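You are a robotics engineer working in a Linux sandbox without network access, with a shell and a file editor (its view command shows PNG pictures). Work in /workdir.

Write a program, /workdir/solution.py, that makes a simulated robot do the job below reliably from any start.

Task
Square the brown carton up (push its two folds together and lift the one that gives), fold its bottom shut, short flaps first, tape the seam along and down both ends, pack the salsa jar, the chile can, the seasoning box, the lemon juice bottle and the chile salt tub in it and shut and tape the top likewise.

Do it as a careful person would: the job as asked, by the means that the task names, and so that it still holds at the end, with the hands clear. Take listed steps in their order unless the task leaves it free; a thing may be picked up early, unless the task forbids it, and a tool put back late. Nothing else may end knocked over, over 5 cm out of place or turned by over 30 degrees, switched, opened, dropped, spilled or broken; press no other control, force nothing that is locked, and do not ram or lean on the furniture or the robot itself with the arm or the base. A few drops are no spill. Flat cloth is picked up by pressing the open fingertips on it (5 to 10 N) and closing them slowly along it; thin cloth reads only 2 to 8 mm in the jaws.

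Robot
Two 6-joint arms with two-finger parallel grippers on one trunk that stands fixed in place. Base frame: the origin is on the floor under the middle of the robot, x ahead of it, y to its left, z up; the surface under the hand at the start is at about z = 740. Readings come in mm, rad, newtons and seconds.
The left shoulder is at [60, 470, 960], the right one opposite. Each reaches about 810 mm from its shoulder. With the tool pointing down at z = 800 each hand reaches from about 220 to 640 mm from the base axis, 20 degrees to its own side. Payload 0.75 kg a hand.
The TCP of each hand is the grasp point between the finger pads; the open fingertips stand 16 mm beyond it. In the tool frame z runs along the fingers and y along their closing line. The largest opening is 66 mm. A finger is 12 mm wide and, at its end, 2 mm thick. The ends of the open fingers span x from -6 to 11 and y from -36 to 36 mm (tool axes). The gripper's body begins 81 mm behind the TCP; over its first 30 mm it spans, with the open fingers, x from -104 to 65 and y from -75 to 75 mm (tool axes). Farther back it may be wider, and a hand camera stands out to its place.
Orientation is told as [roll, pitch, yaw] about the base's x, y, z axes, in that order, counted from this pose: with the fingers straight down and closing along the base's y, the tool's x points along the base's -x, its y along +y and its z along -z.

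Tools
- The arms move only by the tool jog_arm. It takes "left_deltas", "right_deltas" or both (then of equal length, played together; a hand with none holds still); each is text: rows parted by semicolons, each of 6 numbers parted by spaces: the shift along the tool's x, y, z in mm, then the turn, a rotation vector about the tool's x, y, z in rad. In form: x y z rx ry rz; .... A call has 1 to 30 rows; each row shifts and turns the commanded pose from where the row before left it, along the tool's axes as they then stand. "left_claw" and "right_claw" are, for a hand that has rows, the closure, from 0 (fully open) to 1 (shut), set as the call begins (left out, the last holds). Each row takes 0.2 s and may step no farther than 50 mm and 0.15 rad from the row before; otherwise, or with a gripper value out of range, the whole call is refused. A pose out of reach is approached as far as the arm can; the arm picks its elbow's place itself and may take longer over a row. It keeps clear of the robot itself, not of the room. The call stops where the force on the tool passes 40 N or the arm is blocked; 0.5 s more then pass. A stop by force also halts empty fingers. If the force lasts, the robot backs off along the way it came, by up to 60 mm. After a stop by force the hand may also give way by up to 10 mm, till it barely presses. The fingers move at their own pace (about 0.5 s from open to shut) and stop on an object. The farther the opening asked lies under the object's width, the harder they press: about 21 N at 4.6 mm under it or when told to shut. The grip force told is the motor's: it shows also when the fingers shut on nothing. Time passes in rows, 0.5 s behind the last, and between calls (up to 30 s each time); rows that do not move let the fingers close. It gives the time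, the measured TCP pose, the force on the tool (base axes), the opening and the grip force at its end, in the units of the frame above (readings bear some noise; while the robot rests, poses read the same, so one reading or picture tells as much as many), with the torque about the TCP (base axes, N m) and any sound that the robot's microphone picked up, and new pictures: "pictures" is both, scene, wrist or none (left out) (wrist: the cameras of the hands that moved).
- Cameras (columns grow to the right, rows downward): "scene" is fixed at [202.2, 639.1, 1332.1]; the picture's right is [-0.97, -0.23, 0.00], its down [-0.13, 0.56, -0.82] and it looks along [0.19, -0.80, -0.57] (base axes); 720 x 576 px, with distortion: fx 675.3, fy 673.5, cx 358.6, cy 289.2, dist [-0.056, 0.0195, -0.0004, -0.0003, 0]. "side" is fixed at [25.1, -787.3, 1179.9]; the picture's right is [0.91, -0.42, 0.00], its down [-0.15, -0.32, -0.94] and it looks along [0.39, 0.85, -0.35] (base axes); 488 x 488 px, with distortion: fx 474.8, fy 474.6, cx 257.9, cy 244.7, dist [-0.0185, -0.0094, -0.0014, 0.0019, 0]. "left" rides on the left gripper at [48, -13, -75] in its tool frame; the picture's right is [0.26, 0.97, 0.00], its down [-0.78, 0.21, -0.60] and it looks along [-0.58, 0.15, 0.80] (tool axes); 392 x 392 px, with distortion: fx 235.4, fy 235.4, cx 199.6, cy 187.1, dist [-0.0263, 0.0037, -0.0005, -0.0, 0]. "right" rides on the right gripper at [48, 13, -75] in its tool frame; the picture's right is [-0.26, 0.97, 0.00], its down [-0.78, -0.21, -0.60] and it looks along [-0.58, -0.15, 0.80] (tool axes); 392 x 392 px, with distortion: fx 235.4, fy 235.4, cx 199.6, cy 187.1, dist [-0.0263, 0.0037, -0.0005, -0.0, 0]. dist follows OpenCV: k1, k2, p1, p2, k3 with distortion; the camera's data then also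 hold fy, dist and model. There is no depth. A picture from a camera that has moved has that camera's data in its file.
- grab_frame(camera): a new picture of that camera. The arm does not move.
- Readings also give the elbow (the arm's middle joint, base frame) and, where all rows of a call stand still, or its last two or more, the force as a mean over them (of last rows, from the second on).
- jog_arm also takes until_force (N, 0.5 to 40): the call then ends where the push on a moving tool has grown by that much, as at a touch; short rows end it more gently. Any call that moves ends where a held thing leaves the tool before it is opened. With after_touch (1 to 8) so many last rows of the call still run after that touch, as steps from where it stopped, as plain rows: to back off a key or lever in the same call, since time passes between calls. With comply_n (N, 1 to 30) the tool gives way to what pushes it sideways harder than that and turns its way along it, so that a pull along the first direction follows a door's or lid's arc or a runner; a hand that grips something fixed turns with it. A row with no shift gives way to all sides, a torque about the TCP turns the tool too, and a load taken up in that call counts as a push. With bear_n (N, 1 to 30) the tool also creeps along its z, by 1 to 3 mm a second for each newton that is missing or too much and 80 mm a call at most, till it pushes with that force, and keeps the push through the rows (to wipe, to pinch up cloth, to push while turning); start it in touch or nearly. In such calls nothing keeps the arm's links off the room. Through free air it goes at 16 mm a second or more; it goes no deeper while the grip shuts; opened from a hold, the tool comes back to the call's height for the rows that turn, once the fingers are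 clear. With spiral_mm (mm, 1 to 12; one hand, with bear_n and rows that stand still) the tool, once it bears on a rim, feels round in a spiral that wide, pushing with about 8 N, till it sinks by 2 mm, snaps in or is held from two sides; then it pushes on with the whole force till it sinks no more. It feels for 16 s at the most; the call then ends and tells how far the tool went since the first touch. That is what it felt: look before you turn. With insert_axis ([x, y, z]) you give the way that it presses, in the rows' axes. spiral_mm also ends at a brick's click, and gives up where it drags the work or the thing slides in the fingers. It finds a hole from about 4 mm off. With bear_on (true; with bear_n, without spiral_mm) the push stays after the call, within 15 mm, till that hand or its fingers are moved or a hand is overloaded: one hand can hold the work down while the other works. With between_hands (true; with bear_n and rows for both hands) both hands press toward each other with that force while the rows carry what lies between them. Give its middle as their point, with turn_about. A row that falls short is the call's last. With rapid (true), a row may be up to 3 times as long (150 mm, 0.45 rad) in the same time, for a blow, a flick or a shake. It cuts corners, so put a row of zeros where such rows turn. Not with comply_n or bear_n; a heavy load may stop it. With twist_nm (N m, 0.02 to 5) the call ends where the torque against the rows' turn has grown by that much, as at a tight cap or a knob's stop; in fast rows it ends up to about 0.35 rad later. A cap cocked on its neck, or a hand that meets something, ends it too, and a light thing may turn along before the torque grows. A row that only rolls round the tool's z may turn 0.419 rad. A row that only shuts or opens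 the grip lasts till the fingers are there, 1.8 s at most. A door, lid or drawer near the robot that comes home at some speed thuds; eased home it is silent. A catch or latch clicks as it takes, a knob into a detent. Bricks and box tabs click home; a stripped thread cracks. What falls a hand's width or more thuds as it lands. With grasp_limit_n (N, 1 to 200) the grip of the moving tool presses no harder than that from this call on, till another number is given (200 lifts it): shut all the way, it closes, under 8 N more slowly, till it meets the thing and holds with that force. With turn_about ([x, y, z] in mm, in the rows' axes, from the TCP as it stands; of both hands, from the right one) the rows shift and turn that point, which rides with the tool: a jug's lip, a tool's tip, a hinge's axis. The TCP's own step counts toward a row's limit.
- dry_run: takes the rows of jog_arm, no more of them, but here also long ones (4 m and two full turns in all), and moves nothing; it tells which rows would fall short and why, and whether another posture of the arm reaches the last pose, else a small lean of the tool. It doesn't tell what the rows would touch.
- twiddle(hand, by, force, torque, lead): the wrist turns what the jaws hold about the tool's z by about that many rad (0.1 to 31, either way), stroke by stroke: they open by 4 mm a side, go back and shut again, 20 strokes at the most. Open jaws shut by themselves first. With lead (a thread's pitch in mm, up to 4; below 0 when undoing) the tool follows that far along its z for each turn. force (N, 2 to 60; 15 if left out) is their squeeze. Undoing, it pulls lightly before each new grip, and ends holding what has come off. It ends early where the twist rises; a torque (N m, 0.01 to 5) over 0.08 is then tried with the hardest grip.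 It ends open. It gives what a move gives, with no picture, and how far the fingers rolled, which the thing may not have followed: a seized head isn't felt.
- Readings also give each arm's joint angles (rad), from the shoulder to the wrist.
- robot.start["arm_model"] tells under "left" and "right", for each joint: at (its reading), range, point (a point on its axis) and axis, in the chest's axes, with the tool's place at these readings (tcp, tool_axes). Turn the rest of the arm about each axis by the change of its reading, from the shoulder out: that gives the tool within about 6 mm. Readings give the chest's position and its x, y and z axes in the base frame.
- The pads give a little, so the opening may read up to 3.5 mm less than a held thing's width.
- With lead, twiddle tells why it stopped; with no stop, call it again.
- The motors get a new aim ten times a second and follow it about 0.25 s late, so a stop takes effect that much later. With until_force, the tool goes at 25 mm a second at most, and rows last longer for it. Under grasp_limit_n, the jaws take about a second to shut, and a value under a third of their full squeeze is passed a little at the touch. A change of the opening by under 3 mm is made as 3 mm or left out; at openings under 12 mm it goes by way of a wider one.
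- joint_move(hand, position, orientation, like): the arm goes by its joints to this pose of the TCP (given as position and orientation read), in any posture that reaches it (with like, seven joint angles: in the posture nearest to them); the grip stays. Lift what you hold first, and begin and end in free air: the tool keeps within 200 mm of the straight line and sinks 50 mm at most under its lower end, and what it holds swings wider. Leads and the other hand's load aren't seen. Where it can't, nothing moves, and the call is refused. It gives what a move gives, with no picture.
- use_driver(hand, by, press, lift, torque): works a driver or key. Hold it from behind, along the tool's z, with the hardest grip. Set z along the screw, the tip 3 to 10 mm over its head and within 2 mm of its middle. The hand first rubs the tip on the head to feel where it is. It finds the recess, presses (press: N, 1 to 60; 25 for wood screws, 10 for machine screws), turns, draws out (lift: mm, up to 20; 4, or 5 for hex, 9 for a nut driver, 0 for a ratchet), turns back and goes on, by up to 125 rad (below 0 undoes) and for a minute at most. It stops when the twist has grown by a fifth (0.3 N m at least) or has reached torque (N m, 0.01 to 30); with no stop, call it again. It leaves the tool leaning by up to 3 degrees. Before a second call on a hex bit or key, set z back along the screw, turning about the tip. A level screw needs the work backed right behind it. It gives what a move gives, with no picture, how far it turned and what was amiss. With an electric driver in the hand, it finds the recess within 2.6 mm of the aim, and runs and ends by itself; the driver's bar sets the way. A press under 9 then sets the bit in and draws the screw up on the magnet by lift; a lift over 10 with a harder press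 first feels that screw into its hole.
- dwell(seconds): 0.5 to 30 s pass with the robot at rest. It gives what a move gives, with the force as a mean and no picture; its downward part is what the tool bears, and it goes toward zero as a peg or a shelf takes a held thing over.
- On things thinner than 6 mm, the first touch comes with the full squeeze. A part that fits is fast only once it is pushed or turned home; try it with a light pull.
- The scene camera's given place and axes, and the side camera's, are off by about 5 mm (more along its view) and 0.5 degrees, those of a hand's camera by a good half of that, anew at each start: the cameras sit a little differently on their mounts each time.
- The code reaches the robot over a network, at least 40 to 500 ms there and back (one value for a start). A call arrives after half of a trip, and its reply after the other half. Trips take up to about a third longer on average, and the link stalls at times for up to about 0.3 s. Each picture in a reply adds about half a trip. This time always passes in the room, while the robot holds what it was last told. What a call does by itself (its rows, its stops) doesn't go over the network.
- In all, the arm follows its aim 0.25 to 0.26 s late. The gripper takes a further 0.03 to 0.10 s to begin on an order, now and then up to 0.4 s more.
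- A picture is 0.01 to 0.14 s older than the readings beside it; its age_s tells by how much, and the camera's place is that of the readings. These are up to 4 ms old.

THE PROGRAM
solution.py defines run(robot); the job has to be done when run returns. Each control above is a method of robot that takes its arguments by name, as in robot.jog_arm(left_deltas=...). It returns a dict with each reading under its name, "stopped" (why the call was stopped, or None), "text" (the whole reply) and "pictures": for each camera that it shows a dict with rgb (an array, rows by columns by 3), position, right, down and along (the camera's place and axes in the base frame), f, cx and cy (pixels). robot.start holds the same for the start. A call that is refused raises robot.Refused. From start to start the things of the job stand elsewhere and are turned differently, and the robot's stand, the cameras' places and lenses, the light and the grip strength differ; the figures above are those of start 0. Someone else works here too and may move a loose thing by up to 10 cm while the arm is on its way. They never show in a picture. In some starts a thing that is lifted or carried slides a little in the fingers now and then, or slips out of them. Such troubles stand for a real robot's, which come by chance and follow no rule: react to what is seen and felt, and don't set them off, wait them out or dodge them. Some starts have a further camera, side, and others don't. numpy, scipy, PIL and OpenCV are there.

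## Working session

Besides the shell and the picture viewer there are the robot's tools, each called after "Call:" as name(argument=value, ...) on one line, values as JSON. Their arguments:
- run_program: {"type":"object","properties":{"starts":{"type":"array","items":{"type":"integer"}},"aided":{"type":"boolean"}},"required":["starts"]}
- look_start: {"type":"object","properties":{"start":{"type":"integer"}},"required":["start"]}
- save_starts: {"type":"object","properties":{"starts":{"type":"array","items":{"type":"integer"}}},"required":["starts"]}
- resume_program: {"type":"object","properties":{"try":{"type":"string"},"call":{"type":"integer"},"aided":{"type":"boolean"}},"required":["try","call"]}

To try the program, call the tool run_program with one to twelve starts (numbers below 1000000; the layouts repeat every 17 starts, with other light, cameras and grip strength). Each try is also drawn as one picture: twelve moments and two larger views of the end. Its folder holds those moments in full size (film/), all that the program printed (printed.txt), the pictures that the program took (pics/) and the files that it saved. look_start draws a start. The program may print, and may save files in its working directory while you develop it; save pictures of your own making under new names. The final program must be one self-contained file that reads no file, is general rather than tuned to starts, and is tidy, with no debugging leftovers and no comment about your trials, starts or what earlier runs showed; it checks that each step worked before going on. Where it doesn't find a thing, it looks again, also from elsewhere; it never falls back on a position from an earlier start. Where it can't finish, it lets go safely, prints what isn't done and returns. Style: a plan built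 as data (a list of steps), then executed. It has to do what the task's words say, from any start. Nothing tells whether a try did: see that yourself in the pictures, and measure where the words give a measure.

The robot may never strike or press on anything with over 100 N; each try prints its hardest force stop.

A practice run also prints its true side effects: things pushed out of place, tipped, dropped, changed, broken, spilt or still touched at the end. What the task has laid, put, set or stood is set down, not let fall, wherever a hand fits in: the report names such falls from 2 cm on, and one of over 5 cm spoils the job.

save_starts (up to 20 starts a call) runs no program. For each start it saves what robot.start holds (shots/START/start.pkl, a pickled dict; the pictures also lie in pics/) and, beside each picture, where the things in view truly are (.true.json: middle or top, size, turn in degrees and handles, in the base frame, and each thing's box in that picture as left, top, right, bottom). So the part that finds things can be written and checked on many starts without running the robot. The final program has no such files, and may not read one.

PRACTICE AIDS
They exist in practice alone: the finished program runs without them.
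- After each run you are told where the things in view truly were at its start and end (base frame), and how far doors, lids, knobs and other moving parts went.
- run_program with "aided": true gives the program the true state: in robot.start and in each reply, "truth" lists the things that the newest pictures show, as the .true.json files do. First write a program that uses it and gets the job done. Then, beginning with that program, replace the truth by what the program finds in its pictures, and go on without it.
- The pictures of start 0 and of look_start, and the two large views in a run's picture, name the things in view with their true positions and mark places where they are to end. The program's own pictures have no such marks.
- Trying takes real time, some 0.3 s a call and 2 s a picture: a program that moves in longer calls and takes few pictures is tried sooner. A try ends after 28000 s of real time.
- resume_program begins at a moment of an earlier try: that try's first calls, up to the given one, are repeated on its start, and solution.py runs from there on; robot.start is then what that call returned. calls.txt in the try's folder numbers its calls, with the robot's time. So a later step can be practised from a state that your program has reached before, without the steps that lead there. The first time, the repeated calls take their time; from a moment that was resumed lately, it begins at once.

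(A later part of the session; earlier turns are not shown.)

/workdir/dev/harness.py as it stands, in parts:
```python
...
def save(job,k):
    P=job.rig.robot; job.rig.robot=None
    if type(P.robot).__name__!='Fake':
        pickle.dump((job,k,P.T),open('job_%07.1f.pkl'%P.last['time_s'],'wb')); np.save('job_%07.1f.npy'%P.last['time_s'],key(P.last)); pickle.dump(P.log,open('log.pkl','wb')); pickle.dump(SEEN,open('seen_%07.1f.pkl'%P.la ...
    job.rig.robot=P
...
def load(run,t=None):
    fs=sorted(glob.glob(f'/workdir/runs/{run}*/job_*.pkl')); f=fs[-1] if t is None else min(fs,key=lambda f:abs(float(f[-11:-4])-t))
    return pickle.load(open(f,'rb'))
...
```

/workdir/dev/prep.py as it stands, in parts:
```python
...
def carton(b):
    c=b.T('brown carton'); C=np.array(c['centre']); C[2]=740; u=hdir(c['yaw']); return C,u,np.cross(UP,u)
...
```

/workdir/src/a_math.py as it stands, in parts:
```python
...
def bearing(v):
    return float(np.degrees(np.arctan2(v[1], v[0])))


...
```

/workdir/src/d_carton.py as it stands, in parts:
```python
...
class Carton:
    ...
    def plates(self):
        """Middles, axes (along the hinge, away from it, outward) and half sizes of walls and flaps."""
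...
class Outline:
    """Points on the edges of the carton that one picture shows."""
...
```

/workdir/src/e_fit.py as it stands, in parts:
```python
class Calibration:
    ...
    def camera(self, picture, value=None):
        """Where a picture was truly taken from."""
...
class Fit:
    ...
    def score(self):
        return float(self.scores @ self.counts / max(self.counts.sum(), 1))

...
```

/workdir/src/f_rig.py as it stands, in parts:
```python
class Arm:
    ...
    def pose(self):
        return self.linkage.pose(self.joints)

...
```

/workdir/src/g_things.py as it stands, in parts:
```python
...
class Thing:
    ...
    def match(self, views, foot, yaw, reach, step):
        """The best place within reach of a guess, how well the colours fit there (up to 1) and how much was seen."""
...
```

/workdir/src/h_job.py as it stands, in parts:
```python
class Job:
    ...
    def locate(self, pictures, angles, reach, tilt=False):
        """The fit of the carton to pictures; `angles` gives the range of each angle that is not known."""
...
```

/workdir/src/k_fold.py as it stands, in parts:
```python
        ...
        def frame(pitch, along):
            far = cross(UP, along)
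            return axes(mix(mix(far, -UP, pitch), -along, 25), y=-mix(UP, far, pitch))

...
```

```bash
cd /workdir && cut -c1-230 runs/102_start7/printed.txt | sed 's/a=87 BT=90 FT=90 LT=90 RT=90//' | grep -v "L124 t=1[2-4]" | head -70; cat src/l_tape.py
```

```text
state 101_start7/job_01020.7.npy 0.4
   1026.4 right hand out of reach, approached as far as the arm can: row 4 (row 4: the arm would meet the robot's body; short by 13.0 mm and 0.0 rad)
  L89 t=1026 C 222,9,795 y85 t90  jar 338,51,785 can 326,-42,777 box 293,7,782 bottle 250,-54,789 tub 259,63,788 |l tip 358,92,822 d2,3,-1 F2,-0,4 g54 |r tip 203,-99,831 d4,5,-10 F-2,-8,3 g54
  L90 t=1033 C 316,-74,795 y174 t90  jar 276,42,785 can 368,29,777 box 318,-4,782 bottle 378,-48,789 tub 262,-36,788 |l tip 224,60,820 d2,-1,1 F-2,12,4 g54 |r tip 399,-71,825 d-1,13,-4 F-12,-11,2 g54
  L91 t=1036 C 316,-74,795 y174 t90  jar 276,42,785 can 368,29,777 box 318,-4,782 bottle 378,-48,789 tub 262,-36,788 |l tip 194,93,867 d-1,2,-1 F2,-10,-5 g54 |r tip 429,-100,862 d2,5,4 F2,2,-8 g54
   1050.4 right hand out of reach, approached as far as the arm can: row 4 (row 4: the arm would meet the robot's body; short by 3.0 mm and 0.0 rad)
  L89 t=1050 C 316,-74,795 y174 t90  |l tip 419,55,819 d0,-3,2 F5,-4,3 g54 |r tip 203,-63,831 d1,1,-10 F-2,-8,4 g54
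  L90 t=1058 C 371,-19,795 y-108 t90  |l tip 258,96,820 d-0,-7,1 F-2,10,2 g54 |r tip 376,-104,822 d-9,15,-2 F-10,-7,2 g54
  L91 t=1060 C 371,-19,795 y-108 t90  |l tip 222,128,864 d2,-5,1 F4,-8,-4 g54 |r tip 408,-138,860 d-7,15,6 F2,1,-8 g54
  L89 t=1073 C 371,-19,795 y-108 t90  |l tip 261,117,818 d-1,-2,3 F-4,7,3 g54 |r tip 323,-119,822 d4,-1,-1 F1,0,6 g54
  L90 t=1076 C 391,0,795 y-95 t90  |l tip 260,92,815 d-2,-3,6 F-2,10,3 g54 |r tip 361,-93,816 d5,4,5 F-11,-8,2 g54
  L91 t=1079 C 391,0,795 y-95 t90  |l tip 222,123,861 d1,1,5 F3,-8,-5 g54 |r tip 396,-125,856 d4,1,10 F1,2,-7 g54
== 25 turn the carton round (61s, cpu 3) t=1081.3 t=1081 C 391,0,795 y-95 t90 
   belief C 384,-4,797 y-94 up [ 0.  1. -0.] a=89 BB=90 BT=90 FB=90 FT=90 LB=91 LT=82 RB=92 RT=87
  L48 t=1089 C 391,0,795 y-95 t90  |r tip 246,-314,802 d4,5,-2 F2,0,4 g66
  L50 t=1092 C 391,0,795 y-95 t90  |r tip 246,-311,751 d4,3,1 F1,0,4 g66
  L72 t=1099 C 391,0,795 y-95 t90  |r tip 353,-299,959 d-4,-3,10 F-9,-5,-6 g22
  L73 t=1102 C 391,0,795 y-95 t90 
  L223 t=1122 C 391,0,795 y-95 t90  |l tip 318,68,886 d-2,2,-3 F2,-1,5 g66
  L224 t=1125 C 391,0,795 y-95 t90  |l tip 313,73,852 d2,-2,5 F-2,6,20 g65
  L149 t=1127 C 391,0,795 y-95 t90  |l tip 314,73,851 d1,-3,6 F-4,6,20 g65
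  L124 t=1132 C 391,0,795 y-95 t90  |l tip 314,73,851 d1,-3,6 F-2,7,20 g65
  L124 t=1134 C 391,0,795 y-95 t90  |l tip 314,73,851 d1,-3,6 F-3,7,20 g65
  L124 t=1137 C 391,-1,795 y-95 t90  |l tip 314,73,851 d1,-3,6 F-3,6,19 g65
  L124 t=1140 C 391,-1,795 y-95 t90  |l tip 314,73,851 d1,-3,6 F-3,7,20 g65
  L124 t=1144 C 391,-1,795 y-95 t90  |l tip 314,73,851 d1,-3,6 F-3,6,19 g65
  L124 t=1146 C 391,-1,795 y-95 t90  |l tip 314,73,851 d1,-3,6 F-4,7,20 g65
  L124 t=1149 C 391,-1,795 y-95 t90  |l tip 314,73,851 d1,-3,6 F-3,7,19 g65
  L124 t=1152 C 391,-1,795 y-95 t90  |l tip 314,73,851 d1,-3,6 F-3,7,18 g65 |r tip 267,-343,974 d-0,10,-6 F1,1,0 g22
  L124 t=1155 C 391,-1,795 y-95 t90  |l tip 314,73,851 d1,-3,6 F-3,7,20 g65 |r tip 267,-321,946 d1,10,-5 F1,-6,1 g23
  L124 t=1157 C 391,-1,795 y-95 t90  |l tip 314,73,851 d1,-3,6 F-2,6,19 g65 |r tip 263,-322,943 d4,7,-5 F-1,2,-0 g23
  L124 t=1159 C 391,-1,795 y-95 t90  |l tip 313,73,851 d2,-2,6 F-3,6,19 g65 |r tip 267,-324,929 d2,7,-4 F-5,1,1 g23
  L124 t=1163 C 391,-1,795 y-95 t90  |l tip 313,73,851 d2,-2,6 F-4,8,19 g65 |r tip 271,-285,993 d-0,9,-10 F3,-1,-11 g23
  L124 t=1167 C 391,-1,795 y-95 t90  |l tip 314,73,851 d1,-3,6 F-4,6,19 g65
  L162 t=1171 C 391,-1,795 y-95 t90  |l tip 313,73,851 d2,-2,6 F-3,6,19 g65
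  L191 t=1173 C 391,-1,795 y-95 t90  |l tip 316,69,918 d-0,2,-1 F0,0,-6 g66
  L91 t=1180 C 391,-1,795 y-95 t90  |l tip 316,68,921 d-1,2,-3 F3,-3,-4 g66 |r tip 370,-300,963 d1,0,-12 F7,5,1 g22
  L92 t=1184 C 391,-1,795 y-95 t90  |l tip 317,68,922 d-1,3,-5 F2,-3,-3 g66 |r tip 251,-314,799 d6,4,-7 F1,1,4 g22
  L93 t=1187 C 391,-1,795 y-95 t90  |l tip 317,68,922 d-1,3,-5 F2,-4,-4 g66 |r tip 245,-313,767 d6,3,-6 F2,1,4 g22
  L97 t=1190 C 391,-1,795 y-95 t90  |l tip 317,68,923 d-1,3,-6 F4,-3,-4 g66 |r tip 249,-310,853 d2,0,-12 F1,-0,-6 g66
  L48 t=1205 C 391,-1,795 y-95 t90  |r tip 253,-317,803 d2,2,-3 F2,0,5 g66
  L50 t=1209 C 391,-1,795 y-95 t90  |r tip 251,-319,750 d4,4,2 F2,2,6 g66
  L72 t=1216 C 391,-1,795 y-95 t90  |r tip 362,-301,959 d-7,-5,10 F-9,-5,-7 g22
  L73 t=1219 C 391,-1,795 y-95 t90 
  L223 t=1238 C 391,-1,795 y-95 t90  |l tip 318,73,885 d-1,-3,-2 F1,-0,4 g66
  L224 t=1241 C 392,-1,795 y-95 t90  |l tip 316,77,851 d1,-6,6 F-4,7,22 g65
  L149 t=1243 C 392,-1,795 y-95 t90  |l tip 316,77,851 d1,-6,6 F-4,7,20 g65
  L162 t=1288 C 392,-1,795 y-95 t90  |l tip 316,76,851 d1,-5,6 F-4,6,20 g65
  L191 t=1289 C 392,-1,795 y-95 t90  |l tip 320,71,913 d-3,-0,4 F0,-1,-6 g66
  L91 t=1297 C 392,-1,795 y-95 t90  |l tip 321,70,916 d-4,0,1 F1,-2,-5 g66 |r tip 369,-302,958 d2,3,-8 F6,4,-2 g22
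  L92 t=1301 C 392,-1,795 y-95 t90  |l tip 322,70,917 d-4,1,-0 F2,-2,-3 g66 |r tip 251,-314,798 d6,4,-6 F1,0,2 g22
  L93 t=1303 C 392,-1,795 y-95 t90  |l tip 322,70,917 d-4,1,-0 F2,-1,-3 g66 |r tip 245,-315,766 d7,5,-5 F2,2,3 g22
  L97 t=1307 C 392,-1,795 y-95 t90  |l tip 322,70,918 d-5,1,-1 F2,-2,-4 g66 |r tip 248,-311,851 d4,1,-10 F0,-0,-6 g66
  L48 t=1322 C 392,-1,795 y-95 t90  |r tip 251,-314,806 d2,-3,-6 F0,0,5 g66
  L50 t=1325 C 392,-1,795 y-95 t90  |r tip 252,-321,752 d2,4,0 F2,1,4 g66
  L72 t=1332 C 392,-1,795 y-95 t90  |r tip 359,-306,964 d-6,-2,5 F-9,-5,-7 g22
  L73 t=1335 C 392,-1,795 y-95 t90 
  L223 t=1354 C 392,-1,795 y-95 t90  |l tip 321,70,884 d-3,0,-0 F1,-1,5 g66
  L224 t=1356 C 392,-1,795 y-95 t90  |l tip 317,76,851 d1,-5,6 F-3,7,22 g65
  L149 t=1359 C 392,-1,795 y-95 t90  |l tip 317,75,851 d1,-5,6 F-3,8,21 g65
  L162 t=1403 C 392,-1,795 y-95 t90  |l tip 317,75,851 d0,-4,6 F-3,8,19 g65
  L191 t=1405 C 392,-1,795 y-95 t90  |l tip 320,69,920 d-2,1,-3 F2,0,-6 g66
  L91 t=1412 C 392,-1,795 y-95 t90  |l tip 320,68,922 d-3,2,-5 F4,-3,-4 g66 |r tip 373,-300,961 d-1,0,-11 F6,3,2 g22
  L92 t=1416 C 392,-1,795 y-95 t90  |l tip 320,68,923 d-3,2,-6 F1,-2,-3 g66 |r tip 251,-312,797 d6,3,-5 F1,-1,2 g22
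  L93 t=1419 C 392,-1,795 y-95 t90  |l tip 321,68,925 d-3,3,-8 F2,-2,-3 g66 |r tip 247,-313,767 d6,3,-6 F1,2,4 g22
  L97 t=1422 C 392,-1,795 y-95 t90  |l tip 321,68,925 d-3,3,-8 F2,-2,-2 g66 |r tip 253,-308,851 d1,-2,-10 F0,1,-8 g66
  L48 t=1437 C 392,-1,795 y-95 t90  |r tip 251,-319,803 d3,2,-3 F1,1,4 g66
  L50 t=1441 C 392,-1,795 y-95 t90  |r tip 252,-320,748 d3,3,4 F2,2,5 g66
  L72 t=1448 C 392,-1,795 y-95 t90  |r tip 361,-302,961 d-7,-6,8 F-9,-4,-6 g22
  L73 t=1451 C 392,-1,795 y-95 t90 
GUN_GRIP, GUN_ROLLER = np.array([-93.8, -16.9, 29.0]), np.array([141.5, -50.5, 29.0])
GUN_ROLL, GUN_SEAT = (36.0, 8.5), np.array([3.0, 3.0, 15.0, 0.0, 0.0, 0.0])
GUN_IN_LINE = np.array([[0.0, 0.0, -1.0], [0.0, 1.0, 0.0], [1.0, 0.0, 0.0]])


def gun_grasp(gun):
    frame = about(2, rad(gun.yaw))
    return gun.foot + frame @ GUN_GRIP - UP, axes(-UP, x=-frame[:, 0])


def gun_hold(pivot, rock, slip, twist=0.0, x=0.0, y=0.0):
    """The gun's origin and axes in the tool's, when it has swung, rocked and slid so far from lying along the fingers."""
    frame = about(1, rad(pivot)) @ about(0, rad(rock)) @ about(2, rad(twist)) @ GUN_IN_LINE
    return np.array([x, y, 8.0]) - frame @ (GUN_GRIP + [8 - slip, 0, 0]), frame


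def carry_gun(job, values):
    job.gun.seat, job.gun.hold = np.array(values, float), gun_hold(*values)
    origin, frame = job.gun.hold
    job.arms['right'].carry([solid.moved(origin, frame) for solid in job.gun.solids], origin + frame @ GUN_ROLLER)


def measure_gun(job, pictures):
    """See from its red and orange parts how the gun sits in the fingers."""
    place, frame = job.arms['right'].pose
    parts = [('red', Block((-65, -17, 29), (40, 9, 14)).corners()), ('orange', lathe((54, 5), (54, 53), at=GUN_ROLL)),
             ('orange', np.vstack([lathe((12, 5), (12, 53), at=GUN_ROLLER[:2]), [(108, -10, 5), (108, -10, 53)]])),
             ('red', lathe((38, 54), at=GUN_ROLL))]
    views = []
    for picture, pose in job.views(pictures):
        shares = {colour: picture.share(colour) for colour in ('red', 'orange')}
        other = (1 - np.maximum(*shares.values())) * (picture.blind == 0)
        facing = (pose[0] - place) @ frame @ job.gun.hold[1][:, 2] > 60
        views.append((picture, pose, parts[:3 + int(facing)], {colour: row_sums(share - other) for colour, share in shares.items()}))

    def misfit(values):
        origin, axes_in_tool = gun_hold(*values)
        total = 25 * np.sum(((values - GUN_SEAT) / [12, 6, 14, 2, 4, 3]) ** 2)
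        for picture, pose, shown, sums in views:
            for colour, points in shown:
                pixels = picture.project(place + (origin + points @ axes_in_tool.T) @ frame.T, pose)[0]
                total -= sum_within(sums[colour], pixels)
        return total

    best = job.gun.seat
    for size in (6.0, 2.0):
        found = minimize(misfit, best, method='Nelder-Mead', options={
            'initial_simplex': best + np.vstack([np.zeros(6), size * np.eye(6)]), 'xatol': 0.1, 'fatol': 2, 'maxfev': 400})
        best = found.x
    carry_gun(job, best)
    return -found.fun / len(views)


def sight_gun(job):
    """Hold the gun over the carton and look at both."""
    rig = job.rig
    rig.travel(rolling(job, 75, 70, 45), pace=0.8)
    place, frame = job.arms['right'].pose
    at = (job.carton.middle + 55 * UP + 2 * (place + frame @ (job.gun.hold[0] + job.gun.hold[1] @ [*GUN_ROLL, 29]))) / 3
    pictures = [job.look({'left': job.viewpoint('left', at, 330, azimuths, (30, 42))})[0] for azimuths in ((105, 120), (48, 60))]
    score = measure_gun(job, pictures)
    require(score > 600, 'the tape gun is not in the hand')
    job.accept(job.locate(pictures, {}, 12))


def take_gun(job):
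    """Take the lying gun by its handle, raise it about its nose, and let it swing down in line with the fingers."""
    rig, gun = job.rig, job.gun
    pick(job, gun, lambda: ('right', gun_grasp(gun)))
    (place, frame), ahead = job.arms['right'].target, heading(gun.yaw)
    job.arms['right'].carry([])
    rig.go(*[{'right': (place + 246 * (ahead + mix(-ahead, UP, angle)) - angle / 2 * ahead, frame)} for angle in (15, 30, 45, 62)], step=15)
    rig.shift({'right': 85 * UP - 10 * ahead}, step=15)
    rig.claw({'right': 0}, rows=6, grasp_limit_n=13)
    rig.claw({'right': 0}, rows=3, grasp_limit_n=200)
    require(job.arms['right'].gap > 12, 'the tape gun is not in the hand')
    carry_gun(job, GUN_SEAT)


def lay_gun(job):
    """Set the gun's nose on the table where it lay, and let it turn in the fingers till it lies there again."""
    rig, gun = job.rig, job.gun
    foot, yaw = job.gun_home
    grip, nose, flat = GUN_GRIP + [8 - gun.seat[2], 0, 0], np.array([153.0, 0.0, 4.0]), about(2, rad(yaw))

    def laying(slope, lean, height=0.0):
        place = foot + flat @ (nose + about(1, rad(slope)) @ (grip - nose)) + height * UP
        return {'right': backed((place, axes(mix(-UP, flat[:, 0], lean), y=flat[:, 1])), 8)}

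    rig.travel(laying(66, 26, 35), pace=0.8)
    rig.go(laying(66, 26, 8), laying(60, 26), laying(52, 24), step=8)
    rig.go(laying(40, 18), laying(28, 10), laying(16, 3), laying(7, 0), step=16, claw={'right': 0}, grasp_limit_n=15)
    rig.go(laying(0, 0), step=8)
    rig.claw({'right': 66}, grasp_limit_n=200)
    job.arms['right'].carry([])
    gun.foot, gun.yaw = foot, yaw
    rig.shift({'right': 80.0})
    if not gun.find(job.views([rig.picture('right')]), near=foot):
        job.seek(gun, foot)
    job.note(gun)


def rolling(job, at, height, pitch, across=0.0):
    """The tool's pose that has the gun's roller so far along the seam and so high over it, the handle leading."""
    middle, along, far = standing(job.carton)
    frame = axes(far, x=mix(-UP, -along, pitch)) @ job.gun.hold[1].T
    return {'right': (middle + at * along + across * far + (55 + height) * UP - frame @ job.arms['right'].point, frame)}


class Stroke:
    """The gun's roller on its way over the carton; places are along the seam, over the top and across the seam."""
    TOP, WALL = 12.0, 121.0

    def __init__(self, job, across):
        self.job, self.rig, self.arm = job, job.rig, job.arms['right']
        middle, along, far = standing(job.carton)
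        self.origin, self.ways = middle + 55 * UP, np.array([along, UP, far])
        self.across = across
        self.bias, self.last = np.zeros(3), np.zeros(3)

    def to(self, at, height, pitch, inward=0.0, down=0.0):
        """Roll to a place, pressing with so many newtons; returns by how much the roller misses it."""
        self.last = np.array([at, height, self.across]) + self.bias
        self.rig.go(rolling(self.job, *self.last[:2], pitch, self.last[2]), step=6, swing=0.07,
                    push={'right': -inward * self.ways[0] - down * UP})
        place, frame = self.arm.pose
        reached = self.ways @ (place + frame @ self.arm.point - self.origin)
        self.bias[2] = np.clip(self.bias[2] - 0.5 * (reached[2] - self.across), -10, 10)
        return reached - self.last

    def on_top(self, at, pitch):
        miss = self.to(at, self.TOP, pitch, down=8)[1]
        self.bias[1] = np.clip(self.bias[1] + 0.6 * miss, -5, 6)

    def on_wall(self, height):
        miss = self.to(self.WALL - 8, height, 66, inward=8)[0] - 8
        self.bias[0] = np.clip(self.bias[0] + 0.8 * miss, -12, 10)

    def rock(self, angle):
        """Note that the gun has rocked to one end of its play in the fingers."""
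        self.job.gun.seat[1] = angle
        carry_gun(self.job, self.job.gun.seat)


def run_tape(job, across):
    """Lay a strip from the middle of the seam to its right end and down the wall, and cut it on the blade."""
    rig, stroke = job.rig, Stroke(job, across)
    stroke.rock(-1.0)
    rig.go(rolling(job, -24, 44, 40), step=20)
    rig.settle('right')
    for at, pitch in ((-24, 40), (-21, 40), (15, 40), (60, 42), (99, 48)):
        stroke.on_top(at, pitch)
    stroke.bias[1] = 0
    stroke.to(110, 15, 52, down=2)
    stroke.to(132, 14, 58)
    stroke.to(134, -7, 66)
    stroke.rock(7.8)
    for height in (-35, -38, -50):
        stroke.on_wall(height)
    stroke.to(stroke.WALL - 3, -48, 48, inward=4)
    stroke.to(stroke.WALL - 2, -44, 29, inward=3)
    rig.go(rolling(job, 145, -40, 30), rolling(job, 155, 70, 40), step=12)


def taped(job, pictures):
    """Whether pictures show tape on both long flaps from the middle to the right end, and on the wall under it."""
    middle, along, far = standing(job.carton)
    spots = [(middle + at * along + 57 * UP, UP) for at in range(0, 100, 12)]
    spots += [(middle + 109 * along + height * UP, along) for height in (40, 30, 20)]
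    gains = []
    for (spot, face), side in itertools.product(spots, (-1, 1)):
        found = []
        for picture, pose in job.views(pictures):
            pixels, depth = picture.project(spot + side * np.outer([9, 13, 40, 52], far), pose)
            if picture.shows(pixels, depth).all() and unit(pose[0] - spot) @ face > 0.3:
                warmth = picture.sample(picture.tones, pixels[None])[0][:, 1:].sum(1)
                found.append(warmth[:2].mean() - warmth[2:].mean())
        gains.append(max(found, default=np.nan))
    print('taped', np.round(np.array(gains) * 100))
    return np.nanmin(gains) > 0.3 and np.isfinite(gains[-6:]).sum() > 2


def tape_half(job):
    """Hold the long flaps shut and tape them from the middle to the right end and down the wall."""
    rig, flaps = job.rig, list(long_flaps(job.carton).values())
    for across in (0, 0, -6, 6):
        take_gun(job)
        sight_gun(job)
        hold_shut(job)
        run_tape(job, across)
        rig.shift({'left': 60.0})
        lay_gun(job)
        end = job.carton.middle + 70 * standing(job.carton)[1] + 30 * UP
        pictures = job.look({hand: job.viewpoint(hand, job.carton.middle) for hand in HANDS})
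        pictures += job.look({'right': job.viewpoint('right', end, 270, (75, 90, 105), (32, 42))})
        if job.accept(job.locate(pictures, {}, 24)) and taped(job, pictures):
            return
        job.observe(dict.fromkeys(flaps, (30, 92)))
        if min(job.carton.angles[flap] for flap in flaps) < 40:
            fold_long_flaps(job)
    raise Trouble('the tape does not take')
```

View /workdir/runs/102_start7/film.png

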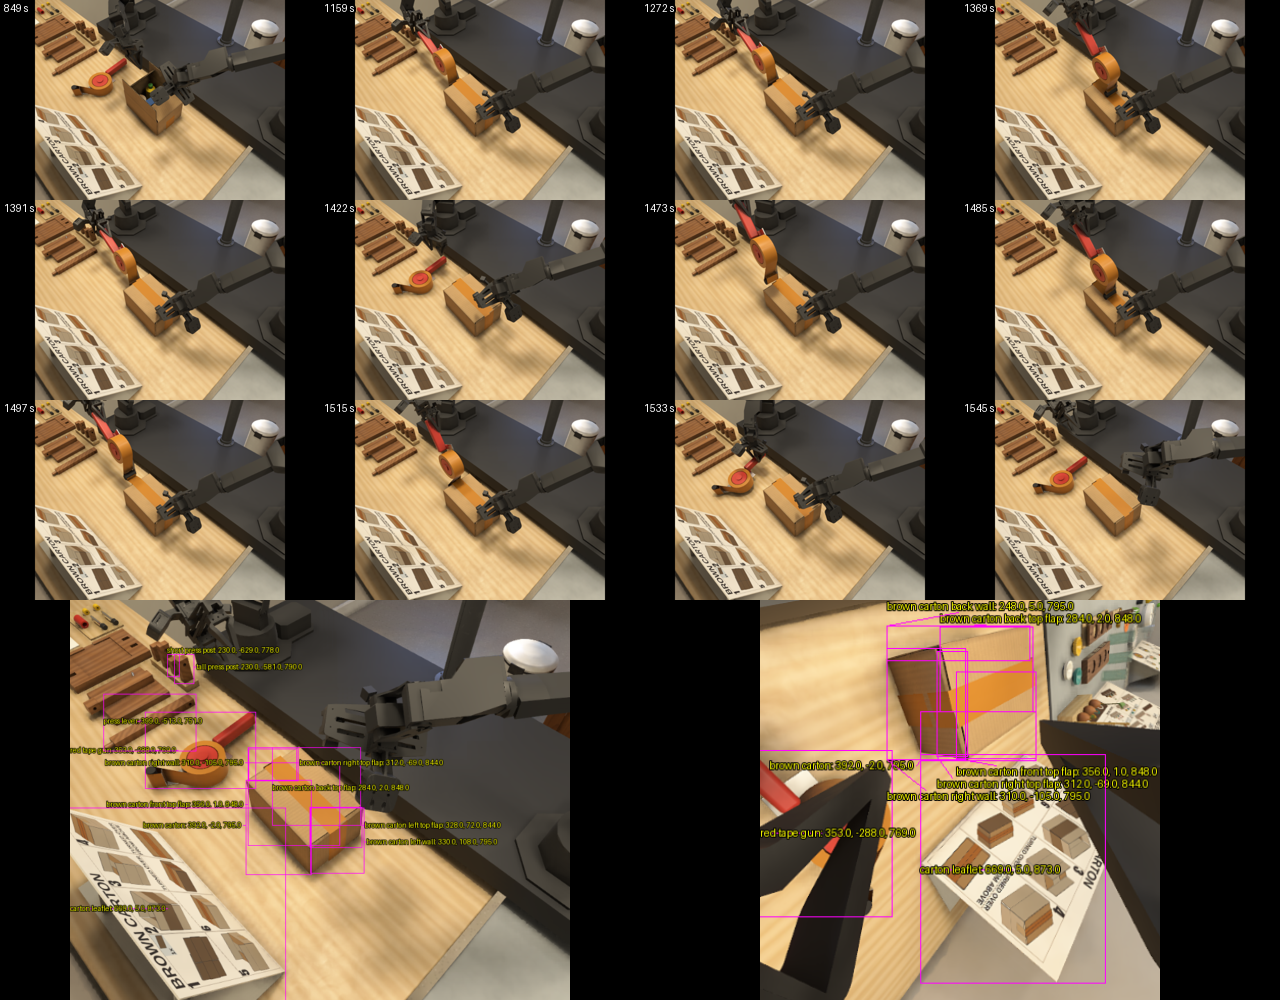

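```bash
cd /workdir && cat src/e_fit.py src/c_view.py && ls runs/102_start7/*.pkl && cat dev/fk.py
```

```text
class Calibration:
    """What the readings are off by: each joint's zero and each camera's seat."""
    SLOTS = {'left': slice(0, 12), 'right': slice(12, 24), 'scene': slice(24, 30), 'side': slice(30, 36)}
    SPREAD = np.array(([0.04] * 6 + [3.0] * 3 + [0.006] * 3) * 2 + ([6.0] * 3 + [0.009] * 3) * 2)

    def __init__(self, linkages):
        self.linkages = linkages
        self.value, self.weight = np.zeros(36), np.diag(self.SPREAD ** -2)

    def zero(self, hand):
        return self.value[self.SLOTS[hand]][:6]

    def camera(self, picture, value=None):
        """Where a picture was truly taken from."""
        value = (self.value if value is None else value)[self.SLOTS[picture.camera]]
        place, frame = picture.told
        if picture.joints is not None:
            read, true = (self.linkages[picture.camera].pose(picture.joints + k * value[:6]) for k in (0, 1))
            swing = true[1] @ read[1].T
            place, frame = true[0] + swing @ (place - read[0]), swing @ frame
        return shifted((place, frame), value[-6:])

    def effect(self, picture):
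        """How a camera moves, in its own axes, with each of the values."""
        pose, effect = self.camera(picture), np.zeros((6, 36))
        for k in range(36)[self.SLOTS[picture.camera]]:
            step = self.SPREAD[k] * 1e-3
            other = self.camera(picture, self.value + step * np.eye(36)[k])
            effect[:, k] = np.r_[(other[0] - pose[0]) @ pose[1], turn_of(pose[1].T @ other[1])] / step
        return effect


class Fit:
    """The carton, and with it the calibration, fitted to the edges in some pictures.

    `spread` names what is free of the carton, with how far it may be off. Each picture has a small slip of its own.
    """
    SLIP = np.array([0.8] * 3 + [0.003] * 3)
    NUDGE = np.array([0.05] * 3 + [1e-4] * 3)

    def __init__(self, calibration, pictures, carton, spread):
        self.calibration, self.pictures, self.carton, self.spread = calibration, pictures, carton, spread
        self.moved, self.value = np.zeros(len(spread)), calibration.value.copy()
        self.slips = np.zeros((len(pictures), 6))
        self.effects = [calibration.effect(picture) for picture in pictures]
        self.scores, self.counts, self.weight = np.zeros(len(pictures)), np.zeros(len(pictures)), None

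    def pose(self, k):
        return shifted(self.calibration.camera(self.pictures[k], self.value), self.slips[k])

    def across(self, outline, points, pose):
        """How far points lie from an outline's own, in pixels along its normals."""
        return ((outline.picture.project(points, pose)[0] - outline.pixels) * outline.normal).sum(1)

    def camera_slopes(self, outline, plates, pose):
        points = outline.points(plates)
        return np.column_stack([self.across(outline, points, shifted(pose, step))
                                for step in np.diag(self.NUDGE)]) / self.NUDGE

    def swivel(self, k, limit):
        """Turn one camera by up to so much (rad), to where the most edges fit."""
        plates, pose = self.carton.plates(), self.pose(k)
        outline = Outline(self.pictures[k], pose, plates)
        if len(outline.pixels) < 20:
            return
        reach = int(limit * self.pictures[k].focal[0] * 1.5) + 2
        score = cv2.GaussianBlur(outline.response(reach)[0], (5, 1), 1.2)
        steps = np.linspace(-limit, limit, 29)
        turns = np.array(list(itertools.product(steps, steps, steps[::2])))
        shifts = np.rint(turns @ self.camera_slopes(outline, plates, pose)[:, 3:].T).astype(int)
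        fits = score[np.arange(len(score)), np.clip(shifts + reach, 0, 2 * reach)].mean(1)
        self.slips[k, 3:] += turns[fits.argmax()]

    def step(self, sigma, looseness=1.0):
        """One round: find the edges within about sigma pixels and move everything toward them."""
        free, views = len(self.spread), len(self.pictures)
        size = free + 36 + 6 * views
        slack = np.outer(np.broadcast_to(looseness, views), self.SLIP).ravel()
        weight = np.diag(np.r_[np.array(list(self.spread.values()), float) ** -2, np.zeros(36), slack ** -2])
        weight[free:free + 36, free:free + 36] = self.calibration.weight
        pull = -weight @ np.r_[self.moved, self.value - self.calibration.value, self.slips.ravel()]
        plates = self.carton.plates()
        others = [self.carton.changed({name: 0.1}).plates() for name in self.spread]
        for k, picture in enumerate(self.pictures):
            pose = self.pose(k)
            outline = Outline(picture, pose, plates)
            self.counts[k] = len(outline.pixels)
            if self.counts[k] < 8:
                continue
            found, sure = outline.match(sigma)
            sure = sure / (1 + (found / sigma) ** 2)
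            slopes, camera = np.zeros((len(found), size)), self.camera_slopes(outline, plates, pose)
            for i, other in enumerate(others):
                slopes[:, i] = self.across(outline, outline.points(other), pose) / 0.1
            slopes[:, free:free + 36] = camera @ self.effects[k]
            slopes[:, free + 36 + 6 * k:free + 42 + 6 * k] = camera
            weight += slopes.T @ (slopes * sure[:, None]) / 4
            pull += slopes.T @ (sure * found) / 4
            self.scores[k] = sure.mean()
        change = np.linalg.solve(weight, pull)
        self.carton = self.carton.changed(dict(zip(self.spread, change)))
        self.moved += change[:free]
        self.value += change[free:free + 36]
        self.slips += change[free + 36:].reshape(views, 6)
        self.weight = weight

    def refine(self, sigmas=(3, 2, 1.5, 1.2, 1.2)):
        for sigma in sigmas:
            self.step(sigma)
        return self

    def score(self):
        return float(self.scores @ self.counts / max(self.counts.sum(), 1))

    def doubt(self):
        return dict(zip(self.spread, np.sqrt(np.diag(np.linalg.inv(self.weight)))))

    def keep(self):
        """Let the calibration keep what these pictures show."""
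        free = len(self.spread)
        self.calibration.value = self.value.copy()
        self.calibration.weight = np.linalg.inv(np.linalg.inv(self.weight)[free:free + 36, free:free + 36])

    def from_afar(self):
        """Fit with cameras that may be some degrees off; those that fit a wrong edge count less and less."""
        hands = np.array([picture.joints is not None for picture in self.pictures])
        for k in range(len(hands)):
            self.swivel(k, 0.11 if hands[k] else 0.035)
        for sigma in (4, 3, 2, 2, 1.5):
            self.step(sigma, 20.0)
        for floor in (10, 6, 4, 2, 2, 1):
            self.step(1.5, np.hypot(floor, np.linalg.norm(self.slips / self.SLIP, axis=1) / 1.5))
        self.slips[np.linalg.norm(self.slips / self.SLIP, axis=1) > 4] = 0
        return self.refine((4, 3, 2, 1.5, 1.2, 1.2))


def search_scores(picture, pose, carton, xs, ys, yaws):
    """How well the carton's edges fit a picture when it is shifted and turned: sums and counts, by yaw, x and y."""
    plates = carton.plates()
    outline = Outline(picture, pose, plates, 22.0, whole=True)
    reach = 0.6 * (xs[1] - xs[0]) * picture.focal[0] / norm(carton.middle - pose[0])
    maps, local = picture.edge_maps(int(np.clip(round(reach), 1, 6))), outline.points(plates) - carton.middle
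    shifts = np.array([(x, y, 0) for x in xs for y in ys], np.float32)[:, None]
    sums, counts = [], []
    for yaw in yaws:
        points, along = (v @ about(2, rad(yaw)).T for v in (local, outline.along))
        points = points + carton.middle
        tangent = picture.project(points + along, pose)[0] - picture.project(points, pose)[0]
        way = np.rint(np.arctan2(tangent[:, 1], tangent[:, 0]) * 8 / np.pi).astype(int) % 8
        pixels, depth = picture.project(points + shifts, pose)
        seen, at = picture.shows(pixels, depth), np.clip(pixels + 0.5, 0, picture.size - 1).astype(int)
        sums.append((maps[way, at[..., 1], at[..., 0]] * seen).sum(1))
        counts.append(seen.sum(1))
    return (np.array(v).reshape(len(yaws), len(xs), len(ys)) for v in (sums, counts))


def search(views, carton, reach, swing, step=6.0):
    """The carton moved to where its edges best fit some pictures (each with its pose), and how well they do."""
    xs, ys = (np.arange(-r, r + 0.1, step) for r in np.broadcast_to(reach, 2))
    yaws = np.arange(-swing, swing + 0.1, step / 2)
    sums, counts = np.sum([list(search_scores(*view, carton, xs, ys, yaws)) for view in views], axis=0)
    scores = sums / (counts + 25)
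    k, i, j = np.unravel_index(scores.argmax(), scores.shape)
    return carton.changed({'x': xs[i], 'y': ys[j], 'yaw': yaws[k]}), float(scores.max())


def scan(views, carton, name, angles):
    """The carton with one of its angles set to the value whose edges best fit some pictures."""
    def fit(angle):
        plates, total = carton.set({name: angle}).plates(), 0.0
        for view in views:
            outline = Outline(*view, plates, 14.0)
            if len(outline.pixels):
                moving = outline.index == 4 + FLAPS.index(name) if name in FLAPS else True
                total += ((outline.response(2)[0].max(1) - 0.45) * moving).sum()
        return total
    return carton.set({name: max(angles, key=fit)})
class Picture:
    """One picture with its camera's lens and its place as told."""

    def __init__(self, camera, data, joints, cast):
        self.camera, self.joints, self.cast = camera, joints, cast
        self.rgb = np.ascontiguousarray(data['rgb'])
        u, _, vt = np.linalg.svd(np.column_stack([data['right'], data['down'], data['along']]))
        self.told = (np.array(data['position'], float), u @ vt)
        self.focal = np.array([data['f'], data.get('fy', data['f'])], float)
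        self.middle = np.array([data['cx'], data['cy']], float)
        self.lens = np.array(data.get('dist', np.zeros(5)), float)
        self.size = np.array(self.rgb.shape[1::-1])
        logs = np.log(cv2.GaussianBlur(self.rgb.astype(np.float32), (0, 0), 0.8) + 10)
        r, g, b = logs[..., 0], logs[..., 1], logs[..., 2]
        self.tones = np.dstack([(r + g + b) / 3, r - g, g - b])
        self.blind = np.zeros(self.rgb.shape[:2], np.uint8)

    def project(self, points, pose):
        """Pixels of points, and their depths."""
        local = (points - pose[0]) @ pose[1]
        depth = local[..., 2]
        x, y = local[..., 0] / np.maximum(depth, 1), local[..., 1] / np.maximum(depth, 1)
        k1, k2, p1, p2, k3 = self.lens
        rr = np.minimum(x * x + y * y, 2.5)
        gain = 1 + rr * (k1 + rr * (k2 + rr * k3))
        bent = np.stack([x * gain + 2 * p1 * x * y + p2 * (rr + 2 * x * x),
                         y * gain + p1 * (rr + 2 * y * y) + 2 * p2 * x * y], -1)
        return bent * self.focal + self.middle, depth

    def rays(self, pixels, pose):
        matrix = np.array([[self.focal[0], 0, self.middle[0]], [0, self.focal[1], self.middle[1]], [0, 0, 1]])
        flat = cv2.undistortPoints(np.asarray(pixels, float).reshape(-1, 1, 2), matrix, self.lens).reshape(-1, 2)
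        rays = np.c_[flat, np.ones(len(flat))] @ pose[1].T
        return rays / np.linalg.norm(rays, axis=1, keepdims=True)

    def sample(self, image, pixels):
        """Values of an image at pixels (rows by columns by 2)."""
        pixels = np.clip(pixels, -5, 2000).astype(np.float32)
        return cv2.remap(image, pixels[..., 0], pixels[..., 1], cv2.INTER_LINEAR, borderMode=cv2.BORDER_REPLICATE)

    def shows(self, pixels, depth, border=3):
        """Which pixels lie in the picture and not behind the fingers."""
        inside = (depth > 60) & ((pixels >= border) & (pixels < self.size - border)).all(-1)
        at = np.clip(pixels, 0, self.size - 1).astype(int)
        return inside & (self.blind[at[..., 1], at[..., 0]] == 0)

    def hide(self, points, pose, margin):
        """Mark what a convex body with these corners covers."""
        pixels, depth = self.project(points, pose)
        pixels = pixels[depth > 8]
        if len(pixels) > 2:
            hull = cv2.convexHull(np.clip(pixels, -3000, 3000).astype(np.int32))
            cv2.fillConvexPoly(self.blind, hull, 1)
            cv2.polylines(self.blind, [hull], True, 1, 2 * margin)

    def edge_maps(self, reach):
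        """For eight directions, how much an edge runs that way near each pixel."""
        across, down = (cv2.Sobel(self.tones, -1, *order) * np.float32([0.25, 0.6, 0.25]) for order in ((1, 0), (0, 1)))
        maps = []
        for angle in np.arange(8) * np.pi / 8:
            strength = ((down * np.cos(angle) - across * np.sin(angle)) ** 2).sum(-1).astype(np.float32)
            maps.append(strength / (strength + 0.1 ** 2))
        disc = cv2.getStructuringElement(cv2.MORPH_ELLIPSE, (2 * reach + 1,) * 2)
        maps = [cv2.blur(cv2.dilate(np.maximum(maps[k] - maps[k - 4], 0), disc), (reach + 1,) * 2) for k in range(8)]
        return np.array(maps)

    def share(self, colour):
        """For each pixel, how surely it has a colour (0 to 1)."""
        red, yellow = self.tones[..., 1] - self.cast[0], self.tones[..., 2] - self.cast[1]
        shares = {'red': lambda: ramp(red - yellow, 0.1, 0.4) * ramp(red, 0.35, 0.6),
                  'orange': lambda: ramp(red, 0.32, 0.45) * ramp(yellow, 0.48, 0.72),
                  'yellow': lambda: ramp(yellow - red, 0.28, 0.52) * ramp(red, -0.15, 0.0),
                  'gold': lambda: np.maximum(shares['yellow'](), ramp(self.tones[..., 0], 5.38, 5.48)),
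                  'green': lambda: ramp(red, 0.05, -0.2) * ramp(yellow, 0.15, 0.35),
                  'blue': lambda: ramp(red + yellow, 0.1, -0.25),
                  'black': lambda: ramp(np.abs(red - 0.06) + np.abs(yellow - 0.1), 0.4, 0.22) * ramp(self.tones[..., 0], 4.9, 4.6),
                  'grey': lambda: 0.8 * ramp(np.abs(red - 0.05) + np.abs(yellow - 0.11), 0.27, 0.15),
                  'brown': lambda: ramp(red + yellow, 0.31, 0.43) * ramp(red + yellow, 1.15, 0.85)
                  * ramp(np.abs(yellow - red - 0.14), 0.38, 0.18)}
        return shares[colour]()

    def evidence(self, colour):
        """For each pixel: 1 where it has a colour, below 0 where it is wood, card or ledge, 0 where it tells nothing."""
        against = np.maximum(self.share('brown'), 0 if colour in ('black', 'grey') else 0.35 * self.share('black'))
        return ((self.share(colour) - against) * (self.blind == 0)).astype(np.float32)


def row_sums(image):
    return np.cumsum(np.pad(image, 1), axis=1, dtype=np.float32)


def sum_within(sums, pixels):
    """The sum of an image, given by its row sums, over the convex hull of some pixels."""
    hull = cv2.convexHull(np.clip(pixels, -400, 1200).astype(np.float32))[:, 0]
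    sides = np.roll(hull, -1, axis=0) - hull
    points = (hull[:, None] + sides[:, None] * ((np.arange(12) + 0.5) / 12)[:, None] + [0.5, 1]).astype(np.float32)
    return float(cv2.remap(sums, points[..., 0], points[..., 1], cv2.INTER_LINEAR, borderMode=cv2.BORDER_REPLICATE).mean(1) @ sides[:, 1])
runs/102_start7/job_01081.3.pkl
runs/102_start7/job_01543.9.pkl
runs/102_start7/log.pkl
runs/102_start7/seen_01081.3.pkl
runs/102_start7/seen_01543.9.pkl
"""kinematic stand-in for checking reach and routes"""
import sys; sys.path.insert(0,'/workdir/dev')
from harness import *
class Fake:
    fake=1
    class Refused(Exception): pass
    def __init__(s,n,job=None):
        s.start=pickle.load(open(f'/workdir/shots/{n%17}/start.pkl','rb')); s.r=dict(s.start); s.K={h:Linkage(h,s.start) for h in HANDS}
        s.q={h:np.array(s.r[h+'_joint angles'])[Linkage.JOINTS] for h in HANDS}; s.sag=np.array([0,-15,-7,0,0,0])/1e3
        if job:
            s.job=job; s.q={h:a.read for h,a in job[0].arms.items()}
            for h,a in job[0].arms.items(): s.r[h+'_joint angles']=list(np.insert(a.read,2,0)); s.r[h+'_finger_gap']=a.gap; a.told=a.read+s.sag
            s.start=dict(s.r)
    def jog_arm(s,**k):
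        for h in HANDS:
            if h+'_deltas' in k:
                q=s.q[h]+s.sag; P=s.K[h].pose(q); rows=k[h+'_deltas'].split(';'); m=3 if k.get('rapid') else 1
                for row in rows:
                    v=np.array(row.split(),float); assert norm(v[:3])<=50*m and norm(v[3:])<=.15*m; P=shifted(P,v); q=s.K[h].nearest(P,q)
                s.q[h]=q-s.sag; s.r[h+'_joint angles']=list(np.insert(s.q[h],2,0))
                if h+'_claw' in k: s.r[h+'_finger_gap']=66*(1-k[h+'_claw'])
        s.r['time_s']+=.2*len(rows)+.7; return dict(s.r)
    def joint_move(s,**k): return dict(s.r)
    def dwell(s,seconds): s.r['time_s']+=seconds; return dict(s.r)
    def grab_frame(s,camera): s.r['time_s']+=.4; return dict(pictures=s.r['pictures'])
```

```bash
cd /workdir && cat > /tmp/c1.py <<'E'
exec(open('/workdir/dev/fk.py').read())
job,k,T=load('102',1543.9); S=pickle.load(open('/workdir/runs/102_start7/seen_01543.9.pkl','rb'))
print([(p.camera[0],int(p.time)) for p in S])
from PIL import Image
def draw(fit):
    ims=[]
    for k,p in enumerate(fit.pictures):
        o=Outline(p,fit.pose(k),fit.carton.plates()); im=cv2.resize(p.rgb,None,fx=1.3,fy=1.3)
        if len(o.pixels):
            f,s=o.match(1.2); s=s/(1+(f/1.2)**2)
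            for px,v in zip(o.pixels,s): cv2.circle(im,tuple(int(x) for x in px*1.3),1,(0,255,0) if v>.4 else (255,0,255),-1)
        ims.append(im)
    return np.hstack(ims)
out=[]
hs=[p for p in S if p.camera in HANDS]
for t0,t1 in((1191,1197),(1539,1545)):
    ps=[p for p in hs if t0<p.time<t1][-3:]
    fit=job.locate(ps,{},24); print([int(p.time) for p in ps],fit.score(),fit.scores.round(2),fit.counts,fit.carton.middle,bearing(fit.carton.frame[:,0])); out.append(draw(fit))
    job.carton=job.carton.set({'left top':90,'right top':90,'left bottom':90,'right bottom':90})
    fit=job.locate(ps,{'walls':(80,95)},24); print(fit.score(),fit.scores.round(2),fit.counts,fit.carton.middle,fit.carton.angles['walls'])
    job,k,T=load('102',1543.9)
Image.fromarray(np.vstack(out)).save('/tmp/m.png')
E
timeout 200 python3 /tmp/c1.py
```

```text
[('r', 1086), ('l', 1110), ('l', 1115), ('r', 1190), ('l', 1193), ('r', 1193), ('r', 1196), ('l', 1199), ('r', 1199), ('r', 1202), ('l', 1228), ('l', 1232), ('r', 1306), ('l', 1310), ('r', 1310), ('r', 1313), ('l', 1316), ('r', 1316), ('r', 1319), ('l', 1344), ('l', 1347), ('r', 1421), ('l', 1425), ('r', 1425), ('r', 1428), ('l', 1431), ('r', 1431), ('r', 1434), ('l', 1460), ('l', 1464), ('r', 1537), ('l', 1541), ('r', 1541), ('r', 1543)]
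[1193, 1193, 1196] 0.4243895494093277 [0.4 0.4 0.5] [148. 195. 183.] [309.8  -3.2 797. ] -95.70289687706742
0.44781025165336014 [0.4 0.4 0.5] [147. 178. 164.] [309.8  -3.  797. ] 88.20391400787362
[1541, 1541, 1543] 0.42342576191302206 [0.4 0.4 0.5] [150. 195. 183.] [310.   -3.9 797. ] -95.79592261437047
0.4437873537482931 [0.4 0.4 0.5] [149. 177. 164.] [310.2  -3.6 797. ] 88.19198788368601
```

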